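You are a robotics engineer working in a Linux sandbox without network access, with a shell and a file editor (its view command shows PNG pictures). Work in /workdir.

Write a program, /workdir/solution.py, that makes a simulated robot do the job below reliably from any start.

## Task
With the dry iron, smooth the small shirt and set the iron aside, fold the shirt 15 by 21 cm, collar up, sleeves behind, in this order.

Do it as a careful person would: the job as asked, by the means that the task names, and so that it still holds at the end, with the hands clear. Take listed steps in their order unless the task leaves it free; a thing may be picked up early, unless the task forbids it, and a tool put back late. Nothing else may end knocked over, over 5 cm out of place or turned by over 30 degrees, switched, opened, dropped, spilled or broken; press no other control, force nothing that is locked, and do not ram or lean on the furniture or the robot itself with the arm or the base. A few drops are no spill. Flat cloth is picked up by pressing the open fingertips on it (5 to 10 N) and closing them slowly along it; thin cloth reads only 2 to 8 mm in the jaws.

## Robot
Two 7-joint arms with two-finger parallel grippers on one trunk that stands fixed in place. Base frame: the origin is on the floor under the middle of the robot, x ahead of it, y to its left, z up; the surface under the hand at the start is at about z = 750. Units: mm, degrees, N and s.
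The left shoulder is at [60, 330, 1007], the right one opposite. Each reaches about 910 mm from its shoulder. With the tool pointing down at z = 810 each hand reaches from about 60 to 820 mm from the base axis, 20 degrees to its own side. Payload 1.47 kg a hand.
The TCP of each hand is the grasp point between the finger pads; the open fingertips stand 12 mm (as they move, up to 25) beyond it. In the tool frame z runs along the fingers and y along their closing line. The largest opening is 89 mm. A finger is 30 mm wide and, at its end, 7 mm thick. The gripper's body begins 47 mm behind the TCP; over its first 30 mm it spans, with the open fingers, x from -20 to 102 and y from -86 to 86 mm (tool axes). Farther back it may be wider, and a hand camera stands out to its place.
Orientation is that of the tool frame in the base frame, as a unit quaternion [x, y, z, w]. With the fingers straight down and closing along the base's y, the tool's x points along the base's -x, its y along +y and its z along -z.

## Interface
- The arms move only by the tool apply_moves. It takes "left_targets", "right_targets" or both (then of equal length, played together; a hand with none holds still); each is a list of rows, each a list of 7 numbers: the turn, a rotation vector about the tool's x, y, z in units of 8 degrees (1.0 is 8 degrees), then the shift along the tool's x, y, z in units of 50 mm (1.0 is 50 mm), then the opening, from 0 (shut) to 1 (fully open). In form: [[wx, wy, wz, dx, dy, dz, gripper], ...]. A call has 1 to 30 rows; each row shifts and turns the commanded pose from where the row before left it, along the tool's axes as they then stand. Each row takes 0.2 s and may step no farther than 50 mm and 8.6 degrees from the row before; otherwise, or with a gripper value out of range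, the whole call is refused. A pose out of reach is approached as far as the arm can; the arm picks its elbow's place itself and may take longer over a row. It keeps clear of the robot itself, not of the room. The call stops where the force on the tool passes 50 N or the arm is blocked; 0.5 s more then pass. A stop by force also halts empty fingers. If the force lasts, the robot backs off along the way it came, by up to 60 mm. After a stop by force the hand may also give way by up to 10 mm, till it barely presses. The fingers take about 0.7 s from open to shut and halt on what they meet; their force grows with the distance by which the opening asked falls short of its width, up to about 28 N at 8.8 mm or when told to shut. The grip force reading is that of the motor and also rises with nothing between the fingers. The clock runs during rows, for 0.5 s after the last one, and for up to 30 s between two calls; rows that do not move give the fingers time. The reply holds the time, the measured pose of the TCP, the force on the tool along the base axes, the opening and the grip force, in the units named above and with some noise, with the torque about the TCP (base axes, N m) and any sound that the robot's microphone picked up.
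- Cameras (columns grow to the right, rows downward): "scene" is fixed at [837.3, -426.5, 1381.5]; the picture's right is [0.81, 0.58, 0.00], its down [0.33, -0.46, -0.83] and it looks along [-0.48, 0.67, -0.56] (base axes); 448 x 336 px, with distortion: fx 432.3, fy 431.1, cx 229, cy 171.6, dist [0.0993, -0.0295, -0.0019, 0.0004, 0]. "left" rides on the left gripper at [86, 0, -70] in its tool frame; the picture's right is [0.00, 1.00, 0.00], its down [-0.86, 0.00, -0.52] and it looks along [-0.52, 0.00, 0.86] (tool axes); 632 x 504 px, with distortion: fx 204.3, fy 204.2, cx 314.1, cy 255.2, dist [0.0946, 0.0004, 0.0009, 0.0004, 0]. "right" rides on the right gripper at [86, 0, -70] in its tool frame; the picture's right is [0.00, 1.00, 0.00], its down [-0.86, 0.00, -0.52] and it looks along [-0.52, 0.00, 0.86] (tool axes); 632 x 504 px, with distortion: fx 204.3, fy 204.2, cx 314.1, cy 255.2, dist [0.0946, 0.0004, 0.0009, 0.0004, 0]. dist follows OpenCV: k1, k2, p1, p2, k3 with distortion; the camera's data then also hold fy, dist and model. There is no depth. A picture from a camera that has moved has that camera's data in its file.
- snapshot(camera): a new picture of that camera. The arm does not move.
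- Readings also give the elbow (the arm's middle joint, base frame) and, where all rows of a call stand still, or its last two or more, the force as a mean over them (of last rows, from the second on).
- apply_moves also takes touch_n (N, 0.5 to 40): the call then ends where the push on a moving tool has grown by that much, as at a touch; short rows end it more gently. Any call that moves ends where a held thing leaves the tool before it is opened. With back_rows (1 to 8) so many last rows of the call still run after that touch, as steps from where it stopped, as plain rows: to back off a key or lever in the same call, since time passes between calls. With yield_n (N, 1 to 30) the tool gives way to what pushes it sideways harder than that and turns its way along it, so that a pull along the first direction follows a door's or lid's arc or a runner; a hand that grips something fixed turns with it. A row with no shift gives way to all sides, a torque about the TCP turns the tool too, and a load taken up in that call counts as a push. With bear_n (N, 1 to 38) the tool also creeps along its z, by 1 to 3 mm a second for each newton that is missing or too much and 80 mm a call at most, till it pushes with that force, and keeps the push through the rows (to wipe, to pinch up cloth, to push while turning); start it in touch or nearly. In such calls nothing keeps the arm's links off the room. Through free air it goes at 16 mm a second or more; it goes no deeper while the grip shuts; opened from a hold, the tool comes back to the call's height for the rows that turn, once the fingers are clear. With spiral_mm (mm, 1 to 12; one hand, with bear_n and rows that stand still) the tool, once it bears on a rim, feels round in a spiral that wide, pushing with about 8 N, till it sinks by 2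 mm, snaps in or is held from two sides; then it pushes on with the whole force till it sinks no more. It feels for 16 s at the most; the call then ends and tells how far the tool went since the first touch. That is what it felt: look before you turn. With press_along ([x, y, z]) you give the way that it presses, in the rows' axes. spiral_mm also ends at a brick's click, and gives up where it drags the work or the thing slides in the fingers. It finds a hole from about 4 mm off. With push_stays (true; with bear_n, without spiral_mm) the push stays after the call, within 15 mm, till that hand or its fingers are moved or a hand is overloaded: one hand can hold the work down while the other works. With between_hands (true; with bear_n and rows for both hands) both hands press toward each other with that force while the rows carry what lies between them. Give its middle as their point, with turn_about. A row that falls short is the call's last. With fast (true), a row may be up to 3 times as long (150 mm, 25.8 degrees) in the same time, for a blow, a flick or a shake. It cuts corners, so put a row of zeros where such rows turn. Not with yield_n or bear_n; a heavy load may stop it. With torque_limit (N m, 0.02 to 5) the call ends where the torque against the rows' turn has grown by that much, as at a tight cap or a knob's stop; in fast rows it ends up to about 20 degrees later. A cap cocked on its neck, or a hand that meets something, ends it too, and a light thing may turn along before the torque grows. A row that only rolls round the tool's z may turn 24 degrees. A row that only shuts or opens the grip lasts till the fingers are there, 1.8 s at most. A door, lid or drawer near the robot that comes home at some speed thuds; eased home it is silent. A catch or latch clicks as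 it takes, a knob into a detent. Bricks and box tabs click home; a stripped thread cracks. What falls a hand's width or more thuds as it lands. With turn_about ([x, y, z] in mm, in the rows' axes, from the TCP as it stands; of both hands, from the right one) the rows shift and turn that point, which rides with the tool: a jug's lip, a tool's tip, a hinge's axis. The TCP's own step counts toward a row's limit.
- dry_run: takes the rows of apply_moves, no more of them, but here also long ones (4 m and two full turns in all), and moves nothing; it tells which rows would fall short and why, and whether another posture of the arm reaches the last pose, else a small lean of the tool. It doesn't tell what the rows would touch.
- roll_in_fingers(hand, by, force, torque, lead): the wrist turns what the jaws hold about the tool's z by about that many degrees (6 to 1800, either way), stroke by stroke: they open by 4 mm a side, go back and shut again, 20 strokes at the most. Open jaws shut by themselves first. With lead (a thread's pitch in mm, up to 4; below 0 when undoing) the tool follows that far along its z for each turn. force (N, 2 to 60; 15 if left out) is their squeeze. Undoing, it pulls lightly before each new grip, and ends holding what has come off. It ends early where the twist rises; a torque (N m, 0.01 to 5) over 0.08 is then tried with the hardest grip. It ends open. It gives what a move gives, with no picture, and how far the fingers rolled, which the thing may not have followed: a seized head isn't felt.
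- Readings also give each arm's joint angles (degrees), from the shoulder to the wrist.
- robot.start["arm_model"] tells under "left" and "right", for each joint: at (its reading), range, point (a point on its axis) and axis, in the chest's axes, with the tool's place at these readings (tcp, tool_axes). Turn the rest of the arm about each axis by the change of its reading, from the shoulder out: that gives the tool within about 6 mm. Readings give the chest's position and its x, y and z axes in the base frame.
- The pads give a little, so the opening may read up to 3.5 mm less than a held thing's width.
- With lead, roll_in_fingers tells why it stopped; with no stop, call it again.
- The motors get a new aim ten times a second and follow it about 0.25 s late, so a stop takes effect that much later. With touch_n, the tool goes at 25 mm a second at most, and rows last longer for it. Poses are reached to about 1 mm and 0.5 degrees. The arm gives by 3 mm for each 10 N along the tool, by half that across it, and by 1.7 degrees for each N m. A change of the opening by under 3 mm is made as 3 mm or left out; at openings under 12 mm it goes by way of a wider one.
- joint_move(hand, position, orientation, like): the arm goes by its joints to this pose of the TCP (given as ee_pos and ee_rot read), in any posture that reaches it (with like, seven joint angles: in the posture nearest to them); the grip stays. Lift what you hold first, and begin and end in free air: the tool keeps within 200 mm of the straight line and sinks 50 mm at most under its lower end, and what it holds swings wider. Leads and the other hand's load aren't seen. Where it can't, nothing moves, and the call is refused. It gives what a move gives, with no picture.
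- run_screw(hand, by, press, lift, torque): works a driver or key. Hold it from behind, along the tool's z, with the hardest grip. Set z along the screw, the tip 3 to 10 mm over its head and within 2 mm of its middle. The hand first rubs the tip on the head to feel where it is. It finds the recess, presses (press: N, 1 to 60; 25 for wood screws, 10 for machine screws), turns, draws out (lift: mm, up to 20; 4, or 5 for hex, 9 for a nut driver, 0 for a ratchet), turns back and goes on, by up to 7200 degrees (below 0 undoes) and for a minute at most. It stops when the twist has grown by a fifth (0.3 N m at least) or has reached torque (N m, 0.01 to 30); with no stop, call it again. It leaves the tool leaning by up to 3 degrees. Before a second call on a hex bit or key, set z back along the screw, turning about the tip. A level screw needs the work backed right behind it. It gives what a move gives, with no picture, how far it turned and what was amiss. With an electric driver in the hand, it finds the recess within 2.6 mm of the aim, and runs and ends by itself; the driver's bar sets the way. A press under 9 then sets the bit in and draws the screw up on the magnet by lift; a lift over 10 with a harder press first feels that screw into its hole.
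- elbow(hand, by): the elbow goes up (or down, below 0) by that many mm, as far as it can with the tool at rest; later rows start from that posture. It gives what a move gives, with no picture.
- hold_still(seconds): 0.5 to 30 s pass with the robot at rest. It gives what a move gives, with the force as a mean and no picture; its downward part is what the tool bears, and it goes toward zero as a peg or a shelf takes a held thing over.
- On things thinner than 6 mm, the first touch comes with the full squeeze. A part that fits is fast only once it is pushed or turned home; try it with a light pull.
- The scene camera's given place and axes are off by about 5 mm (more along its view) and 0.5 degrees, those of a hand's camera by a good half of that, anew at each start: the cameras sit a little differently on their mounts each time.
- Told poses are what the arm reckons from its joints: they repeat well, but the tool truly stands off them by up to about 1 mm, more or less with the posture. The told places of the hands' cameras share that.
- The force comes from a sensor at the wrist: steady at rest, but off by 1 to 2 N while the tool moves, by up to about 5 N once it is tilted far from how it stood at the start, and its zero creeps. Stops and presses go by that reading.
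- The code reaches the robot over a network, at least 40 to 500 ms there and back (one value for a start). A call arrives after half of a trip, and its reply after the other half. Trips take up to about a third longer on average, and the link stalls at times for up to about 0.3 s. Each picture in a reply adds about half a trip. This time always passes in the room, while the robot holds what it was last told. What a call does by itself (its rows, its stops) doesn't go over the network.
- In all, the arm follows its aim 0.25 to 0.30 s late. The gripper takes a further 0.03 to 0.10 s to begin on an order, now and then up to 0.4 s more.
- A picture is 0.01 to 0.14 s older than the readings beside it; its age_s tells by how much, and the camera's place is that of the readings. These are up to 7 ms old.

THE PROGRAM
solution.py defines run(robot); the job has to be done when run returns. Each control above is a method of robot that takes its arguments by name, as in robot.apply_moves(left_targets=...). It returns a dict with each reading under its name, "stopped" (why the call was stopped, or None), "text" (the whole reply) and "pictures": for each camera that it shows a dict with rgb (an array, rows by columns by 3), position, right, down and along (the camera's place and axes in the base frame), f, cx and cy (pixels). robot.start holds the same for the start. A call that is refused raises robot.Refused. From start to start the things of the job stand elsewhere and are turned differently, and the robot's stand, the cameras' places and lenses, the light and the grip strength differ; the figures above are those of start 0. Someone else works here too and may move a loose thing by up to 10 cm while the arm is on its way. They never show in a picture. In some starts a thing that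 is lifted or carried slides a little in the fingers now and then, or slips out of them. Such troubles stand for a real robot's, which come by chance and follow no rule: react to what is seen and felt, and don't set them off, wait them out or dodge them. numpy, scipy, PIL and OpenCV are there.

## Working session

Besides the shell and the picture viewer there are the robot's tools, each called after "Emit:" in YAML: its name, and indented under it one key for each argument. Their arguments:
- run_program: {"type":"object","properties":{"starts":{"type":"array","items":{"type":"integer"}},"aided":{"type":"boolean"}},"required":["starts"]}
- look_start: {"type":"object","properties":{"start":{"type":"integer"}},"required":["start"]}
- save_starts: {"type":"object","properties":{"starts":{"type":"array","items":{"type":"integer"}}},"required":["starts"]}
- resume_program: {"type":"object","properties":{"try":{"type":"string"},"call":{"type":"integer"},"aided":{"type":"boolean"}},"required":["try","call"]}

Start 0 reads:
time_s: 0.0
left_ee_pos: [434.1, 434.5, 1068.9]
left_ee_rot: [0.001, 1.0, 0.0, 0.0]
left_force: [0.0, 0.0, 0.0]
left_wrist_torque: [0.0, 0.0, 0.0]
left_finger_gap: 88.8
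left_grasp_force: 0.0
left_joint angles: [-53.0, -21.0, 30.9, 117.9, 10.8, 80.6, 154.3]
left_elbow: [44.0, 262.9, 1297.1]
right_ee_pos: [458.8, -60.6, 990.1]
right_ee_rot: [0.0, 1.0, 0.0, 0.0]
right_force: [0.0, 0.0, 0.0]
right_wrist_torque: [0.0, 0.0, 0.0]
right_finger_gap: 88.8
right_grasp_force: 0.1
right_joint angles: [28.6, 1.4, 5.5, 111.4, -0.1, 67.1, -145.8]
right_elbow: [109.9, -296.9, 1299.1]
chest position: [-0.1, 0.0, 1007.0]
chest axes: [[1.0, -0.0002, 0.0], [0.0002, 1.0, 0.0], [0.0, 0.0, 1.0]]
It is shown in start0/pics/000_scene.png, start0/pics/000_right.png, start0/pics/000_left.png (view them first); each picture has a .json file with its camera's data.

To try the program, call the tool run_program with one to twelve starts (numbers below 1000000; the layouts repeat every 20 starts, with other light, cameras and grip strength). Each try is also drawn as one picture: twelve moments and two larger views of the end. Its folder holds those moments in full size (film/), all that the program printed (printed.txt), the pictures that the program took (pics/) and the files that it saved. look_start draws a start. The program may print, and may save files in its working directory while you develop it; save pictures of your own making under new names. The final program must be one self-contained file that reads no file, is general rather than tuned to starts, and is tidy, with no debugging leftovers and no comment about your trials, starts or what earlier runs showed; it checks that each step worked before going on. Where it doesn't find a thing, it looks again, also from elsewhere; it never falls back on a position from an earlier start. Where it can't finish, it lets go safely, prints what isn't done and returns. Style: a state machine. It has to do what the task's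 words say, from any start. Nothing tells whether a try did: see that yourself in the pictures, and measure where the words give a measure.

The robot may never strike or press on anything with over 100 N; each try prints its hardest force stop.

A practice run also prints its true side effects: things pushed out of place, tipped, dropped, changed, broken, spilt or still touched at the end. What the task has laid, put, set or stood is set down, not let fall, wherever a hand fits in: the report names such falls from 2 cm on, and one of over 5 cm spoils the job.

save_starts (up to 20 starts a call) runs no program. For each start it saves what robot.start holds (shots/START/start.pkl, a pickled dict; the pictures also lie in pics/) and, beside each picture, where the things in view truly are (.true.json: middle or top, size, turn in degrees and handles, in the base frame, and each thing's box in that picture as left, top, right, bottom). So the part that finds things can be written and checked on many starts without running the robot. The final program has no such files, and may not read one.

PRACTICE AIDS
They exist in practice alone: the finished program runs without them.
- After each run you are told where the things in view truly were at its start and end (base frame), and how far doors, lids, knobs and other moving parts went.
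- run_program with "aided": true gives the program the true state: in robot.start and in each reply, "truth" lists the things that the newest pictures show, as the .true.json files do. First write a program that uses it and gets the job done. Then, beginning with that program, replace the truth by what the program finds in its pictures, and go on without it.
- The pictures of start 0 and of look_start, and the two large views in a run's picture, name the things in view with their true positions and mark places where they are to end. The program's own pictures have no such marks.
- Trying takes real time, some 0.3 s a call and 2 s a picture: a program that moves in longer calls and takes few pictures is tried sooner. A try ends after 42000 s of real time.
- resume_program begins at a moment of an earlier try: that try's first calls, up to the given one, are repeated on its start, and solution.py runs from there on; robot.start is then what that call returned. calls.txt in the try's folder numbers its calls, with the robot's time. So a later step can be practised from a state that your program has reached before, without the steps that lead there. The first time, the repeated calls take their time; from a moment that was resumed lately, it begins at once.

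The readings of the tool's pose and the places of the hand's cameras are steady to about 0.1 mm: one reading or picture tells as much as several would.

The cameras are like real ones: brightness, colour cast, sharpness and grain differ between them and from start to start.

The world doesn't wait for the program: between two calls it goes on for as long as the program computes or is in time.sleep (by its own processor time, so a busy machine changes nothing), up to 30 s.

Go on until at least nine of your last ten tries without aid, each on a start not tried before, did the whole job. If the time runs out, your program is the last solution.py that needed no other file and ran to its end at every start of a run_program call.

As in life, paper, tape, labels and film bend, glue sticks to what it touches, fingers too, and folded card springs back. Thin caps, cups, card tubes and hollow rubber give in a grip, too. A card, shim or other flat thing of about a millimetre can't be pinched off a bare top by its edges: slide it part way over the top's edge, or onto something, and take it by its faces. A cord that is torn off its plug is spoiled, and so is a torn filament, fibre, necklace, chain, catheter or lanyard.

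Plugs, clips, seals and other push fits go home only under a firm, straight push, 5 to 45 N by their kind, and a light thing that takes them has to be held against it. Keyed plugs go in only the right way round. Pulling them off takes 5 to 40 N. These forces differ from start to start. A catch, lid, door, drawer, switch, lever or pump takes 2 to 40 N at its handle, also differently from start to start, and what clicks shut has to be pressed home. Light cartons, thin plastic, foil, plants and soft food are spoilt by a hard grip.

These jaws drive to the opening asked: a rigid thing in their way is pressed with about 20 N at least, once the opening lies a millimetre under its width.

```bash
cd /workdir; ls -laR . | head -50; cat start0/pics/*.json; nproc; free -g; python3 -V
```

```text
.:
total 16
drwxr-xr-x  4 agent agent 4096 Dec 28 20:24 .
drwxr-xr-x 22 root  root  4096 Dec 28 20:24 ..
drwxr-xr-x  2 agent agent 4096 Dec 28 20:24 pics
drwxr-xr-x  3 agent agent 4096 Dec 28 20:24 start0

./pics:
total 8
drwxr-xr-x 2 agent agent 4096 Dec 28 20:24 .
drwxr-xr-x 4 agent agent 4096 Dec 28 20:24 ..

./start0:
total 12
drwxr-xr-x 3 agent agent 4096 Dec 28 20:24 .
drwxr-xr-x 4 agent agent 4096 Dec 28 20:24 ..
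drwxr-xr-x 2 agent agent 4096 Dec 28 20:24 pics

./start0/pics:
total 1216
drwxr-xr-x 2 agent agent   4096 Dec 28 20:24 .
drwxr-xr-x 3 agent agent   4096 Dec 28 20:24 ..
-rw-r--r-- 1 agent agent    271 Jan  1  1970 000_left.json
-rw-r--r-- 1 agent agent 462418 Jan  1  1970 000_left.png
-rw-r--r-- 1 agent agent    272 Jan  1  1970 000_right.json
-rw-r--r-- 1 agent agent 500340 Jan  1  1970 000_right.png
-rw-r--r-- 1 agent agent    274 Jan  1  1970 000_scene.json
-rw-r--r-- 1 agent agent 257025 Jan  1  1970 000_scene.png
{"position": [347.6, 435.1, 1138.2], "right": [0.0009, 1.0, 0.0002], "down": [0.8555, -0.0008, 0.5179], "along": [0.5179, -0.0004, -0.8555], "f": 204.3, "cx": 314.1, "cy": 255.2, "fy": 204.2, "dist": [0.0946, 0.0004, 0.0009, 0.0004, 0], "model": "radial", "age_s": 0.099}{"position": [371.7, -60.7, 1060.8], "right": [0.0004, 1.0, -0.0001], "down": [0.8557, -0.0004, 0.5176], "along": [0.5176, -0.0003, -0.8557], "f": 204.3, "cx": 314.1, "cy": 255.2, "fy": 204.2, "dist": [0.0946, 0.0004, 0.0009, 0.0004, 0], "model": "radial", "age_s": 0.101}{"position": [837.3, -426.5, 1381.5], "right": [0.812, 0.5837, 0.0], "down": [0.3276, -0.4557, -0.8277], "along": [-0.4831, 0.6721, -0.5612], "f": 432.3, "cx": 229.0, "cy": 171.6, "fy": 431.1, "dist": [0.0993, -0.0295, -0.0019, 0.0004, 0], "model": "radial", "age_s": 0.098}2
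               total        used        free      shared  buff/cache   available
Mem:               3           0           3           0           0           3
Swap:              0           0           0
Python 3.13.15
```

View /workdir/start0/pics/000_scene.png

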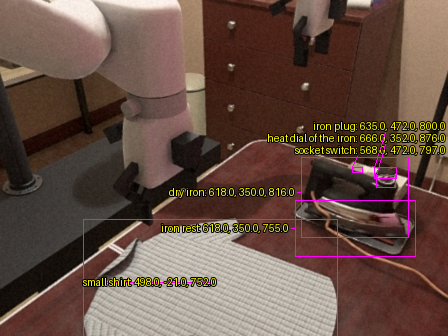

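View /workdir/start0/pics/000_right.png

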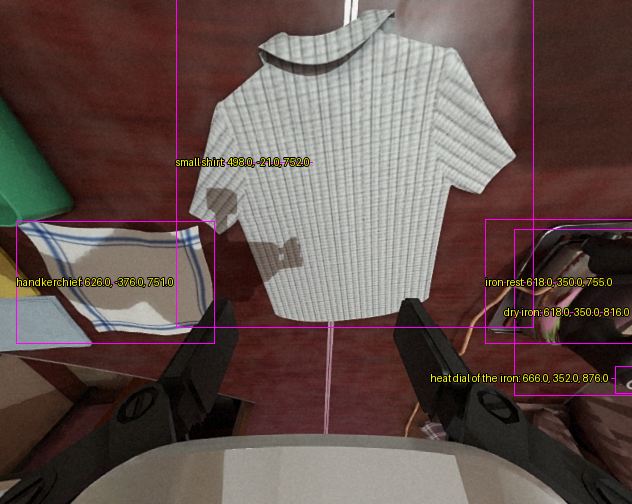

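View /workdir/start0/pics/000_left.png

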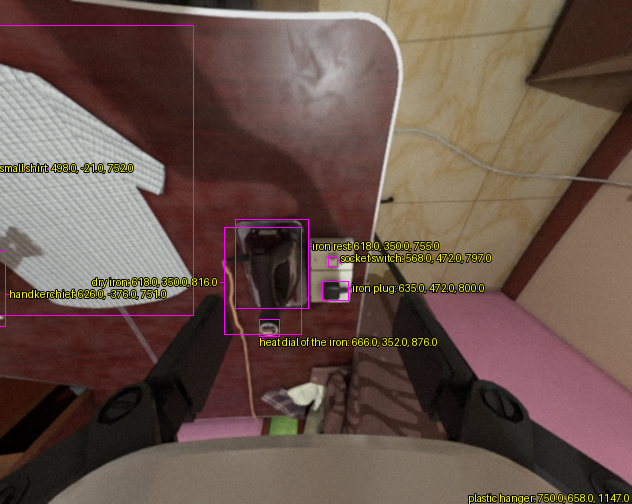

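Emit:
save_starts:
  starts: [0,1,2,3,4,5,6,7,8,9,10,11,12,13,14,15,16,17,18,19]

```text
shots/0: start.pkl, pics/000_scene.true.json, pics/000_right.true.json, pics/000_left.true.json
shots/1: start.pkl, pics/000_scene.true.json, pics/000_right.true.json, pics/000_left.true.json
shots/2: start.pkl, pics/000_scene.true.json, pics/000_right.true.json, pics/000_left.true.json
shots/3: start.pkl, pics/000_scene.true.json, pics/000_right.true.json, pics/000_left.true.json
shots/4: start.pkl, pics/000_scene.true.json, pics/000_right.true.json, pics/000_left.true.json
shots/5: start.pkl, pics/000_scene.true.json, pics/000_right.true.json, pics/000_left.true.json
shots/6: start.pkl, pics/000_scene.true.json, pics/000_right.true.json, pics/000_left.true.json
shots/7: start.pkl, pics/000_scene.true.json, pics/000_right.true.json, pics/000_left.true.json
shots/8: start.pkl, pics/000_scene.true.json, pics/000_right.true.json, pics/000_left.true.json
shots/9: start.pkl, pics/000_scene.true.json, pics/000_right.true.json, pics/000_left.true.json
shots/10: start.pkl, pics/000_scene.true.json, pics/000_right.true.json, pics/000_left.true.json
shots/11: start.pkl, pics/000_scene.true.json, pics/000_right.true.json, pics/000_left.true.json
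shots/12: start.pkl, pics/000_scene.true.json, pics/000_right.true.json, pics/000_left.true.json
shots/13: start.pkl, pics/000_scene.true.json, pics/000_right.true.json, pics/000_left.true.json
shots/14: start.pkl, pics/000_scene.true.json, pics/000_right.true.json, pics/000_left.true.json
shots/15: start.pkl, pics/000_scene.true.json, pics/000_right.true.json, pics/000_left.true.json
shots/16: start.pkl, pics/000_scene.true.json, pics/000_right.true.json, pics/000_left.true.json
shots/17: start.pkl, pics/000_scene.true.json, pics/000_right.true.json, pics/000_left.true.json
shots/18: start.pkl, pics/000_scene.true.json, pics/000_right.true.json, pics/000_left.true.json
shots/19: start.pkl, pics/000_scene.true.json, pics/000_right.true.json, pics/000_left.true.json
```

```bash
cd /workdir; ls shots/0 shots/0/pics; for c in scene right left; do python3 -m json.tool --compact shots/0/pics/000_$c.true.json; echo; done; python3 -c "
import pickle
d=pickle.load(open('shots/0/start.pkl','rb'))
for k,v in d.items():
    if k=='pictures':
        for c,p in v.items(): print(c,{a:(b if a!='rgb' else b.shape) for a,b in p.items()})
    else: print(k,v)
"; pip list 2>/dev/null
```

```text
shots/0:
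pics
start.pkl

shots/0/pics:
000_left.json
000_left.png
000_left.true.json
000_right.json
000_right.png
000_right.true.json
000_scene.json
000_scene.png
000_scene.true.json
{"time_s":0.0,"things":[{"name":"dry iron","centre":[618.0,350.0,816.0],"size":[230.0,115.0,113.0],"yaw":0.0,"tilt":0,"foot_top_z":[759.0,872.0],"handles":[[594.0,352.0,861.0]],"box":[301,157,408,237]},{"name":"small shirt","centre":[498.0,-21.0,752.0],"corners":[[710.0,-121.0,751.0],[651.0,159.0,751.0],[311.0,83.0,753.0],[476.0,-248.0,755.0]],"top_z":777.0,"own_corners":[[651.0,159.0,751.0],[699.0,-144.0,751.0],[352.0,-177.0,753.0],[311.0,83.0,753.0]],"lies_open":1.0,"neck":[299.0,-52.0,756.0],"box":[83,219,337,345]},{"name":"socket switch","centre":[568.0,472.0,797.0],"moves":"turns","axis":[0.0,1.0,0.0],"pivot":[568.0,472.0,795.0],"now":11.0,"shut_open":[-11.0,11.0],"box":[352,167,362,172]},{"name":"heat dial of the iron","centre":[666.0,352.0,876.0],"moves":"turns","axis":[0.0,0.0,1.0],"pivot":[666.0,352.0,871.0],"now":270.0,"shut_open":[0.0,270.0],"box":[376,175,395,187]},{"name":"iron plug","centre":[635.0,472.0,800.0],"size":[38.0,36.0,41.0],"yaw":0.0,"tilt":0,"foot_top_z":[779.0,820.0],"box":[374,167,396,178]},{"name":"iron rest","centre":[618.0,350.0,755.0],"size":[135.0,235.0,10.0],"yaw":-88.0,"tilt":0,"foot_top_z":[750.0,759.0],"box":[295,200,415,256]},{"name":"plastic hanger","centre":[750.0,658.0,1147.0],"size":[370.0,7.0,208.0],"yaw":-90.0,"tilt":0,"foot_top_z":[1043.0,1251.0]},{"name":"handkerchief","centre":[626.0,-376.0,751.0],"corners":[[744.0,-259.0,751.0],[501.0,-245.0,751.0],[492.0,-483.0,752.0],[734.0,-496.0,752.0]],"top_z":753.0,"own_corners":[[501.0,-245.0,751.0],[492.0,-483.0,752.0],[734.0,-496.0,752.0],[744.0,-259.0,751.0]],"lies_open":1.0}]}

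{"time_s":0.0,"things":[{"name":"dry iron","centre":[618.0,350.0,816.0],"size":[230.0,115.0,113.0],"yaw":0.0,"tilt":0,"foot_top_z":[759.0,872.0],"handles":[[594.0,352.0,861.0]],"box":[514,229,713,395]},{"name":"small shirt","centre":[498.0,-21.0,752.0],"corners":[[710.0,-121.0,751.0],[651.0,159.0,751.0],[311.0,83.0,753.0],[476.0,-248.0,755.0]],"top_z":777.0,"own_corners":[[651.0,159.0,751.0],[699.0,-144.0,751.0],[352.0,-177.0,753.0],[311.0,83.0,753.0]],"lies_open":1.0,"neck":[299.0,-52.0,756.0],"box":[176,-6,533,327]},{"name":"socket switch","centre":[568.0,472.0,797.0],"moves":"turns","axis":[0.0,1.0,0.0],"pivot":[568.0,472.0,795.0],"now":11.0,"shut_open":[-11.0,11.0]},{"name":"heat dial of the iron","centre":[666.0,352.0,876.0],"moves":"turns","axis":[0.0,0.0,1.0],"pivot":[666.0,352.0,871.0],"now":270.0,"shut_open":[0.0,270.0],"box":[615,366,668,393]},{"name":"iron plug","centre":[635.0,472.0,800.0],"size":[38.0,36.0,41.0],"yaw":0.0,"tilt":0,"foot_top_z":[779.0,820.0]},{"name":"iron rest","centre":[618.0,350.0,755.0],"size":[135.0,235.0,10.0],"yaw":-88.0,"tilt":0,"foot_top_z":[750.0,759.0],"box":[485,219,669,343]},{"name":"plastic hanger","centre":[750.0,658.0,1147.0],"size":[370.0,7.0,208.0],"yaw":-90.0,"tilt":0,"foot_top_z":[1043.0,1251.0]},{"name":"handkerchief","centre":[626.0,-376.0,751.0],"corners":[[744.0,-259.0,751.0],[501.0,-245.0,751.0],[492.0,-483.0,752.0],[734.0,-496.0,752.0]],"top_z":753.0,"own_corners":[[501.0,-245.0,751.0],[492.0,-483.0,752.0],[734.0,-496.0,752.0],[744.0,-259.0,751.0]],"lies_open":1.0,"box":[16,221,214,343]}]}

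{"time_s":0.0,"things":[{"name":"dry iron","centre":[618.0,350.0,816.0],"size":[230.0,115.0,113.0],"yaw":0.0,"tilt":0,"foot_top_z":[759.0,872.0],"handles":[[594.0,352.0,861.0]],"box":[224,227,301,334]},{"name":"small shirt","centre":[498.0,-21.0,752.0],"corners":[[710.0,-121.0,751.0],[651.0,159.0,751.0],[311.0,83.0,753.0],[476.0,-248.0,755.0]],"top_z":777.0,"own_corners":[[651.0,159.0,751.0],[699.0,-144.0,751.0],[352.0,-177.0,753.0],[311.0,83.0,753.0]],"lies_open":1.0,"neck":[299.0,-52.0,756.0],"box":[-97,25,193,315]},{"name":"socket switch","centre":[568.0,472.0,797.0],"moves":"turns","axis":[0.0,1.0,0.0],"pivot":[568.0,472.0,795.0],"now":11.0,"shut_open":[-11.0,11.0],"box":[328,256,337,266]},{"name":"heat dial of the iron","centre":[666.0,352.0,876.0],"moves":"turns","axis":[0.0,0.0,1.0],"pivot":[666.0,352.0,871.0],"now":270.0,"shut_open":[0.0,270.0],"box":[259,319,279,336]},{"name":"iron plug","centre":[635.0,472.0,800.0],"size":[38.0,36.0,41.0],"yaw":0.0,"tilt":0,"foot_top_z":[779.0,820.0],"box":[322,281,348,300]},{"name":"iron rest","centre":[618.0,350.0,755.0],"size":[135.0,235.0,10.0],"yaw":-88.0,"tilt":0,"foot_top_z":[750.0,759.0],"box":[235,219,308,308]},{"name":"plastic hanger","centre":[750.0,658.0,1147.0],"size":[370.0,7.0,208.0],"yaw":-90.0,"tilt":0,"foot_top_z":[1043.0,1251.0],"box":[672,523,716,560]},{"name":"handkerchief","centre":[626.0,-376.0,751.0],"corners":[[744.0,-259.0,751.0],[501.0,-245.0,751.0],[492.0,-483.0,752.0],[734.0,-496.0,752.0]],"top_z":753.0,"own_corners":[[501.0,-245.0,751.0],[492.0,-483.0,752.0],[734.0,-496.0,752.0],[744.0,-259.0,751.0]],"lies_open":1.0,"box":[-77,251,5,326]}]}

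stopped None
text time_s: 0.0
left_ee_pos: [434.1, 434.5, 1068.9]
left_ee_rot: [0.001, 1.0, 0.0, 0.0]
left_force: [0.0, 0.0, 0.0]
left_wrist_torque: [0.0, 0.0, 0.0]
left_finger_gap: 88.8
left_grasp_force: 0.0
left_joint angles: [-53.0, -21.0, 30.9, 117.9, 10.8, 80.6, 154.3]
left_elbow: [44.0, 262.9, 1297.1]
right_ee_pos: [458.8, -60.6, 990.1]
right_ee_rot: [0.0, 1.0, 0.0, 0.0]
right_force: [0.0, 0.0, 0.0]
right_wrist_torque: [0.0, 0.0, 0.0]
right_finger_gap: 88.8
right_grasp_force: 0.1
right_joint angles: [28.6, 1.4, 5.5, 111.4, -0.1, 67.1, -145.8]
right_elbow: [109.9, -296.9, 1299.1]
chest position: [-0.1, 0.0, 1007.0]
chest axes: [[1.0, -0.0002, 0.0], [0.0002, 1.0, 0.0], [0.0, 0.0, 1.0]]
time_s 0.0
left_ee_pos [434.1, 434.5, 1068.9]
left_ee_rot [0.001, 1.0, 0.0, 0.0]
left_force [0.0, 0.0, 0.0]
left_wrist_torque [0.0, 0.0, 0.0]
left_finger_gap 88.8
left_grasp_force 0.0
left_joint angles [-53.0, -21.0, 30.9, 117.9, 10.8, 80.6, 154.3]
left_elbow [44.0, 262.9, 1297.1]
right_ee_pos [458.8, -60.6, 990.1]
right_ee_rot [0.0, 1.0, 0.0, 0.0]
right_force [0.0, 0.0, 0.0]
right_wrist_torque [0.0, 0.0, 0.0]
right_finger_gap 88.8
right_grasp_force 0.1
right_joint angles [28.6, 1.4, 5.5, 111.4, -0.1, 67.1, -145.8]
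right_elbow [109.9, -296.9, 1299.1]
chest position [-0.1, 0.0, 1007.0]
chest axes [[1.0, -0.0002, 0.0], [0.0002, 1.0, 0.0], [0.0, 0.0, 1.0]]
scene {'position': array([ 837.3, -426.5, 1381.5]), 'right': array([0.812 , 0.5837, 0.    ]), 'down': array([ 0.3276, -0.4557, -0.8277]), 'along': array([-0.4831,  0.6721, -0.5612]), 'f': 432.3, 'cx': 229.0, 'cy': 171.6, 'fy': 431.1, 'dist': array([ 0.0993, -0.0295, -0.0019,  0.0004,  0.    ]), 'model': 'radial', 'age_s': 0.098, 'rgb': (336, 448, 3)}
right {'position': array([ 371.7,  -60.7, 1060.8]), 'right': array([ 4.e-04,  1.e+00, -1.e-04]), 'down': array([ 8.557e-01, -4.000e-04,  5.176e-01]), 'along': array([ 5.176e-01, -3.000e-04, -8.557e-01]), 'f': 204.3, 'cx': 314.1, 'cy': 255.2, 'fy': 204.2, 'dist': array([0.0946, 0.0004, 0.0009, 0.0004, 0.    ]), 'model': 'radial', 'age_s': 0.101, 'rgb': (504, 632, 3)}
left {'position': array([ 347.6,  435.1, 1138.2]), 'right': array([9.e-04, 1.e+00, 2.e-04]), 'down': array([ 8.555e-01, -8.000e-04,  5.179e-01]), 'along': array([ 5.179e-01, -4.000e-04, -8.555e-01]), 'f': 204.3, 'cx': 314.1, 'cy': 255.2, 'fy': 204.2, 'dist': array([0.0946, 0.0004, 0.0009, 0.0004, 0.    ]), 'model': 'radial', 'age_s': 0.099, 'rgb': (504, 632, 3)}
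arm_model {'left': {'at': [-53.04, -21.05, 30.89, 117.87, 10.76, 80.55, 154.31], 'range': [[-175.0, 175.0], [-116.0, 118.0], [-175.0, 175.0], [-3.0, 181.0], [-175.0, 175.0], [-95.0, 178.0], [-175.0, 175.0]], 'point': [[60.0, 330.0, 0.0], [60.0, 330.0, 0.0], [-3.3, 245.9, 273.5], [43.5, 263.3, 289.6], [365.6, 401.9, 308.6], [365.6, 401.9, 308.6], [434.2, 434.8, 211.7]], 'axis': [[0.0, 0.0, -1.0], [-0.799, 0.6013, 0.0], [0.2159, 0.2869, -0.9333], [-0.3976, 0.8988, 0.1843], [-0.8893, -0.427, 0.1638], [-0.4328, 0.9015, 0.0001], [-0.0003, -0.0003, 1.0]], 'slides': [False, False, False, False, False, False, False], 'tcp': [434.2, 434.9, 61.9], 'tool_axes': [[-1.0, 0.0008, -0.0003], [0.0008, 1.0, 0.0003], [0.0003, 0.0003, -1.0]]}, 'right': {'at': [28.64, 1.42, 5.48, 111.44, -0.14, 67.14, -145.82], 'range': [[-175.0, 175.0], [-116.0, 118.0], [-175.0, 175.0], [-3.0, 181.0], [-175.0, 175.0], [-95.0, 178.0], [-175.0, 175.0]], 'point': [[60.0, -330.0, 0.0], [60.0, -330.0, 0.0], [66.4, -326.5, 292.9], [109.8, -297.1, 291.6], [395.9, -103.0, 230.0], [395.9, -103.0, 230.0], [458.8, -60.3, 133.0]], 'axis': [[0.0, 0.0, 1.0], [-0.4794, 0.8776, 0.0], [0.0217, 0.0119, 0.9997], [-0.561, 0.8278, 0.0024], [0.7623, 0.5177, -0.3884], [-0.5617, 0.8273, 0.0001], [0.0, 0.0002, -1.0]], 'slides': [False, False, False, False, False, False, False], 'tcp': [458.8, -60.3, -16.8], 'tool_axes': [[-1.0, 0.0001, 0.0], [0.0001, 1.0, 0.0002], [0.0, 0.0002, -1.0]]}}
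```

```bash
cd /workdir; mkdir -p tools out; cat > tools/mont.py <<'E'
import pickle,cv2,numpy as np,json
for cam,sc in (('scene',1),('right',0.7),('left',0.7)):
    ims=[]
    for s in range(20):
        d=pickle.load(open(f'shots/{s}/start.pkl','rb'))
        im=d[cam]['rgb'][:,:,::-1].copy()
        im=cv2.resize(im,None,fx=sc,fy=sc,interpolation=cv2.INTER_AREA)
        cv2.putText(im,str(s),(5,25),0,0.9,(0,255,255),2)
        ims.append(im)
    M=np.vstack([np.hstack(ims[i*4:i*4+4]) for i in range(5)])
    cv2.imwrite(f'out/m_{cam}.jpg',M,[1,90])
for s in range(20):
    d=pickle.load(open(f'shots/{s}/start.pkl','rb'))
    t=json.load(open(f'shots/{s}/pics/000_scene.true.json'))['things']
    print('==',s,'L',d['left_ee_pos'],'R',d['right_ee_pos'],'chest',d['chest position'],'scene',d['scene']['position'])
    for x in t:
        n=x['name']
        if n=='small shirt': print('  shirt',x['centre'],x['own_corners'],x['neck'],x['top_z'])
        elif n in('dry iron','iron rest'): print('  ',n,x['centre'],x['size'],x['yaw'],x.get('handles'))
        elif 'now' in x: print('  ',n,x['centre'],x['now'])
        else: print('  ',n,x['centre'],end=';')
    print()
E
python3 tools/mont.py; python3 -c "import cv2,scipy,numpy,PIL;print(cv2.__version__,scipy.__version__,numpy.__version__)"
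```

```text
4.12.0 1.16.1 2.3.5Traceback (most recent call last):
  File "/workdir/tools/mont.py", line 6, in <module>
    im=d[cam]['rgb'][:,:,::-1].copy()
       ~^^^^^
KeyError: 'scene'
```

View /workdir/out/m_scene.jpg

```text
The path /workdir/out/m_scene.jpg does not exist. Please provide a valid path.
```

View /workdir/out/m_right.jpg

```text
The path /workdir/out/m_right.jpg does not exist. Please provide a valid path.
```

View /workdir/out/m_left.jpg

```text
The path /workdir/out/m_left.jpg does not exist. Please provide a valid path.
```

```bash
cd /workdir; sed -i "s/d\[cam\]/d['pictures'][cam]/; s/d\['scene'\]/d['pictures']['scene']/" tools/mont.py; python3 tools/mont.py
```

```text
== 0 L [434.1, 434.5, 1068.9] R [458.8, -60.6, 990.1] chest [-0.1, 0.0, 1007.0] scene [ 837.3 -426.5 1381.5]
   dry iron [618.0, 350.0, 816.0] [230.0, 115.0, 113.0] 0.0 [[594.0, 352.0, 861.0]]
  shirt [498.0, -21.0, 752.0] [[651.0, 159.0, 751.0], [699.0, -144.0, 751.0], [352.0, -177.0, 753.0], [311.0, 83.0, 753.0]] [299.0, -52.0, 756.0] 777.0
   socket switch [568.0, 472.0, 797.0] 11.0
   heat dial of the iron [666.0, 352.0, 876.0] 270.0
   iron plug [635.0, 472.0, 800.0];   iron rest [618.0, 350.0, 755.0] [135.0, 235.0, 10.0] -88.0 None
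   plastic hanger [750.0, 658.0, 1147.0];   handkerchief [626.0, -376.0, 751.0];
== 1 L [396.5, 238.6, 1091.5] R [459.7, -51.8, 1015.2] chest [-0.1, -0.1, 1006.9] scene [ 977.2 -127.1 1524.5]
   dry iron [618.0, 300.0, 816.0] [230.0, 115.0, 113.0] 0.0 [[594.0, 302.0, 861.0]]
  shirt [504.0, -70.0, 752.0] [[347.0, -247.0, 751.0], [305.0, 57.0, 752.0], [652.0, 84.0, 753.0], [688.0, -176.0, 754.0]] [702.0, -42.0, 756.0] 778.0
   heat dial of the iron [666.0, 302.0, 876.0] 270.0
   socket switch [568.0, 422.0, 797.0] 11.0
   iron rest [618.0, 300.0, 755.0] [135.0, 235.0, 10.0] -88.0 None
   iron plug [635.0, 422.0, 800.0];
== 2 L [416.0, 203.5, 1076.1] R [381.2, -88.5, 1080.3] chest [-0.2, 0.0, 1007.1] scene [ 992.2  491.1 1340.2]
   dry iron [568.0, 250.0, 816.0] [230.0, 115.0, 113.0] 0.0 [[544.0, 252.0, 861.0]]
  shirt [448.0, -120.0, 752.0] [[632.0, 27.0, 751.0], [621.0, -280.0, 752.0], [275.0, -245.0, 753.0], [284.0, 17.0, 753.0]] [247.0, -113.0, 756.0] 777.0
   heat dial of the iron [616.0, 252.0, 876.0] 270.0
   socket switch [518.0, 372.0, 797.0] 11.0
   iron plug [585.0, 372.0, 800.0];   iron rest [568.0, 250.0, 755.0] [135.0, 235.0, 10.0] -88.0 None

== 3 L [392.8, 361.8, 1088.4] R [389.9, -39.3, 1091.2] chest [0.1, -0.1, 1006.9] scene [ 644.5  878.6 1310.1]
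   dry iron [718.0, 350.0, 816.0] [230.0, 115.0, 113.0] 0.0 [[694.0, 352.0, 861.0]]
  shirt [598.0, -20.0, 752.0] [[791.0, 116.0, 751.0], [761.0, -190.0, 751.0], [418.0, -134.0, 753.0], [443.0, 127.0, 754.0]] [398.0, 0.0, 756.0] 778.0
   socket switch [668.0, 472.0, 797.0] 11.0
   heat dial of the iron [766.0, 352.0, 876.0] 270.0

== 4 L [435.1, 309.9, 1037.0] R [441.9, -136.7, 1026.4] chest [-0.2, -0.0, 1006.9] scene [ 877.   651.  1418.2]
   dry iron [668.0, 301.0, 816.0] [230.0, 115.0, 113.0] 0.0 [[644.0, 302.0, 861.0]]
  shirt [548.0, -71.0, 752.0] [[694.0, 115.0, 751.0], [754.0, -186.0, 751.0], [409.0, -232.0, 753.0], [357.0, 25.0, 754.0]] [351.0, -110.0, 756.0] 778.0
   socket switch [618.0, 422.0, 797.0] 11.0
   heat dial of the iron [716.0, 302.0, 876.0] 270.0
   iron plug [685.0, 422.0, 800.0];   iron rest [668.0, 300.0, 755.0] [135.0, 235.0, 10.0] -88.0 None

== 5 L [326.0, 629.3, 1091.0] R [452.1, -97.2, 1035.0] chest [0.0, -0.1, 1007.0] scene [ 183.3  628.3 1686.9]
   dry iron [768.0, 250.0, 816.0] [230.0, 115.0, 113.0] 0.0 [[744.0, 252.0, 861.0]]
  shirt [654.0, -120.0, 752.0] [[509.0, -306.0, 751.0], [447.0, -5.0, 751.0], [792.0, 43.0, 754.0], [845.0, -215.0, 754.0]] [850.0, -79.0, 756.0] 778.0

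== 6 L [382.2, 372.5, 1057.9] R [531.7, -18.0, 1008.9] chest [0.0, -0.1, 1007.0] scene [1040.1  742.9 1377.6]
   dry iron [768.0, 400.0, 816.0] [230.0, 115.0, 113.0] 0.0 [[744.0, 402.0, 861.0]]
  shirt [648.0, 30.0, 752.0] [[851.0, 150.0, 751.0], [797.0, -152.0, 751.0], [459.0, -70.0, 753.0], [505.0, 189.0, 754.0]] [450.0, 66.0, 756.0] 777.0

== 7 L [404.8, 361.2, 1035.9] R [450.6, -107.3, 1002.0] chest [0.1, 0.2, 1007.1] scene [ 754.2  627.1 1555.2]
   dry iron [718.0, 350.0, 816.0] [230.0, 115.0, 113.0] 0.0 [[694.0, 352.0, 861.0]]
  shirt [598.0, -20.0, 752.0] [[772.0, 139.0, 751.0], [782.0, -168.0, 751.0], [434.0, -157.0, 753.0], [425.0, 106.0, 753.0]] [397.0, -27.0, 756.0] 777.0
   socket switch [668.0, 472.0, 797.0] 11.0
   heat dial of the iron [766.0, 352.0, 876.0] 270.0
   iron plug [735.0, 472.0, 800.0];   iron rest [718.0, 350.0, 755.0] [135.0, 235.0, 10.0] -88.0 None

== 8 L [429.9, 475.4, 1050.2] R [462.5, -7.3, 1088.6] chest [-0.1, 0.1, 1006.9] scene [ 926.8 -131.2 1573.4]
   dry iron [668.0, 400.0, 816.0] [230.0, 115.0, 113.0] 0.0 [[644.0, 402.0, 861.0]]
  shirt [548.0, 30.0, 752.0] [[733.0, 176.0, 751.0], [721.0, -131.0, 751.0], [374.0, -95.0, 753.0], [385.0, 168.0, 754.0]] [347.0, 38.0, 756.0] 778.0
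   socket switch [618.0, 522.0, 797.0] 11.0
   heat dial of the iron [716.0, 402.0, 876.0] 270.0
   iron plug [685.0, 522.0, 800.0];   iron rest [668.0, 400.0, 755.0] [135.0, 235.0, 10.0] -88.0 None

== 9 L [296.1, 654.0, 1073.0] R [375.0, -115.4, 1074.0] chest [-0.1, -0.1, 1007.1] scene [ 769.3 1040.1 1381.7]
   dry iron [668.0, 300.0, 816.0] [230.0, 115.0, 113.0] 0.0 [[644.0, 302.0, 861.0]]
  shirt [547.0, -71.0, 752.0] [[693.0, 114.0, 751.0], [753.0, -187.0, 752.0], [408.0, -232.0, 753.0], [358.0, 26.0, 754.0]] [351.0, -109.0, 756.0] 778.0

== 10 L [494.3, 399.6, 1038.6] R [455.4, -82.1, 1032.8] chest [0.0, 0.2, 1007.0] scene [1109.5 -318.5 1330. ]
   dry iron [718.0, 350.0, 816.0] [230.0, 115.0, 113.0] 0.0 [[694.0, 352.0, 861.0]]
  shirt [598.0, -21.0, 752.0] [[748.0, 161.0, 751.0], [801.0, -141.0, 751.0], [455.0, -179.0, 753.0], [410.0, 80.0, 753.0]] [400.0, -55.0, 756.0] 777.0
   socket switch [668.0, 472.0, 797.0] 11.0
   heat dial of the iron [766.0, 352.0, 876.0] 270.0
   iron plug [735.0, 472.0, 800.0];   iron rest [718.0, 350.0, 755.0] [135.0, 235.0, 10.0] -88.0 None

== 11 L [417.9, 198.5, 1017.3] R [593.8, -218.0, 988.5] chest [0.1, -0.1, 1007.1] scene [ 441.4  686.4 1333.2]
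   dry iron [668.0, 200.0, 816.0] [230.0, 115.0, 113.0] 0.0 [[644.0, 202.0, 861.0]]
  shirt [548.0, -170.0, 752.0] [[727.0, -17.0, 751.0], [727.0, -324.0, 751.0], [379.0, -301.0, 753.0], [380.0, -38.0, 753.0]] [347.0, -170.0, 756.0] 777.0
   socket switch [618.0, 322.0, 797.0] 11.0
   heat dial of the iron [716.0, 202.0, 876.0] 270.0
   iron plug [685.0, 322.0, 800.0];   iron rest [668.0, 200.0, 755.0] [135.0, 235.0, 10.0] -88.0 None
   handkerchief [676.0, -526.0, 751.0];
== 12 L [415.2, 299.1, 1043.4] R [384.2, -75.0, 1080.6] chest [-0.1, 0.0, 1006.9] scene [1109.1  -55.1 1514.6]
   dry iron [718.0, 350.0, 816.0] [230.0, 115.0, 113.0] 0.0 [[694.0, 352.0, 861.0]]
  shirt [598.0, -20.0, 752.0] [[785.0, 124.0, 751.0], [769.0, -182.0, 751.0], [423.0, -143.0, 753.0], [436.0, 120.0, 753.0]] [397.0, -10.0, 756.0] 778.0
   heat dial of the iron [766.0, 352.0, 876.0] 270.0
   socket switch [668.0, 472.0, 797.0] 11.0
   iron rest [718.0, 350.0, 755.0] [135.0, 235.0, 10.0] -88.0 None
   iron plug [735.0, 472.0, 800.0];
== 13 L [441.3, 300.6, 1026.6] R [441.2, -139.2, 1028.6] chest [0.1, 0.0, 1006.9] scene [ 985.8 -421.4 1310.7]
   dry iron [618.0, 250.0, 816.0] [230.0, 115.0, 113.0] 0.0 [[594.0, 252.0, 861.0]]
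  shirt [504.0, -120.0, 752.0] [[333.0, -284.0, 751.0], [315.0, 23.0, 751.0], [663.0, 21.0, 753.0], [679.0, -241.0, 754.0]] [704.0, -108.0, 756.0] 777.0
   socket switch [568.0, 372.0, 797.0] 11.0
   heat dial of the iron [666.0, 252.0, 876.0] 270.0
   iron plug [635.0, 372.0, 800.0];   iron rest [618.0, 250.0, 755.0] [135.0, 235.0, 10.0] -88.0 None

== 14 L [323.1, 631.8, 984.9] R [440.2, -142.1, 1063.1] chest [0.2, -0.2, 1007.1] scene [1037.   -52.  1665.5]
   dry iron [718.0, 250.0, 816.0] [230.0, 115.0, 113.0] 0.0 [[694.0, 252.0, 861.0]]
  shirt [598.0, -120.0, 752.0] [[799.0, 5.0, 751.0], [751.0, -299.0, 751.0], [411.0, -224.0, 753.0], [452.0, 36.0, 753.0]] [399.0, -89.0, 756.0] 777.0

== 15 L [469.2, 425.4, 1041.3] R [501.8, -11.6, 986.8] chest [-0.0, -0.0, 1006.9] scene [ 835.4 -228.6 1570.6]
   dry iron [718.0, 401.0, 816.0] [230.0, 115.0, 113.0] 0.0 [[694.0, 402.0, 861.0]]
  shirt [604.0, 31.0, 752.0] [[445.0, -145.0, 751.0], [406.0, 160.0, 751.0], [753.0, 183.0, 752.0], [787.0, -78.0, 753.0]] [803.0, 56.0, 756.0] 777.0
   socket switch [668.0, 522.0, 797.0] 11.0
   heat dial of the iron [766.0, 402.0, 876.0] 270.0
   iron plug [735.0, 522.0, 800.0];   iron rest [718.0, 400.0, 755.0] [135.0, 235.0, 10.0] -88.0 None

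== 16 L [411.7, 211.2, 1085.1] R [444.3, -129.4, 1047.2] chest [0.1, -0.0, 1006.9] scene [1068.  -810.9 1483.9]
   dry iron [668.0, 201.0, 816.0] [230.0, 115.0, 113.0] 0.0 [[644.0, 202.0, 861.0]]
  shirt [548.0, -170.0, 752.0] [[738.0, -30.0, 751.0], [715.0, -336.0, 751.0], [370.0, -289.0, 753.0], [390.0, -26.0, 753.0]] [347.0, -155.0, 756.0] 778.0
   heat dial of the iron [716.0, 202.0, 876.0] 270.0
   socket switch [618.0, 322.0, 797.0] 11.0
   iron plug [685.0, 322.0, 800.0];   iron rest [668.0, 200.0, 755.0] [135.0, 235.0, 10.0] -88.0 None

== 17 L [449.2, 445.9, 1043.2] R [457.3, -65.7, 1008.6] chest [-0.0, -0.1, 1007.0] scene [ 745.   759.7 1490.3]
   dry iron [718.0, 400.0, 816.0] [230.0, 115.0, 113.0] 0.0 [[694.0, 402.0, 861.0]]
  shirt [598.0, 30.0, 752.0] [[792.0, 164.0, 751.0], [760.0, -141.0, 751.0], [417.0, -83.0, 753.0], [445.0, 179.0, 754.0]] [398.0, 51.0, 756.0] 777.0
   socket switch [668.0, 522.0, 797.0] 11.0
   heat dial of the iron [766.0, 402.0, 876.0] 270.0
   iron plug [735.0, 522.0, 800.0];   iron rest [718.0, 400.0, 755.0] [135.0, 235.0, 10.0] -88.0 None

== 18 L [441.4, 337.3, 1052.5] R [497.5, -10.2, 1003.3] chest [-0.1, -0.1, 1006.9] scene [ 748.1  790.1 1480.7]
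   dry iron [768.0, 400.0, 816.0] [230.0, 115.0, 113.0] 0.0 [[744.0, 402.0, 861.0]]
  shirt [654.0, 29.0, 752.0] [[449.0, -89.0, 751.0], [505.0, 213.0, 751.0], [843.0, 128.0, 753.0], [795.0, -130.0, 753.0]] [851.0, -7.0, 756.0] 778.0
   heat dial of the iron [816.0, 402.0, 876.0] 270.0
   socket switch [718.0, 522.0, 797.0] 11.0
   iron rest [768.0, 400.0, 755.0] [135.0, 235.0, 10.0] -88.0 None

== 19 L [261.9, 675.9, 1085.4] R [520.9, -71.0, 1041.8] chest [0.1, 0.0, 1007.1] scene [1026.2  926.  1897.4]
   dry iron [618.0, 350.0, 816.0] [230.0, 115.0, 113.0] 0.0 [[594.0, 352.0, 861.0]]
  shirt [504.0, -20.0, 752.0] [[337.0, -187.0, 751.0], [313.0, 119.0, 751.0], [661.0, 124.0, 753.0], [681.0, -138.0, 754.0]] [704.0, -4.0, 756.0] 777.0
   handkerchief [626.0, -376.0, 751.0];
```

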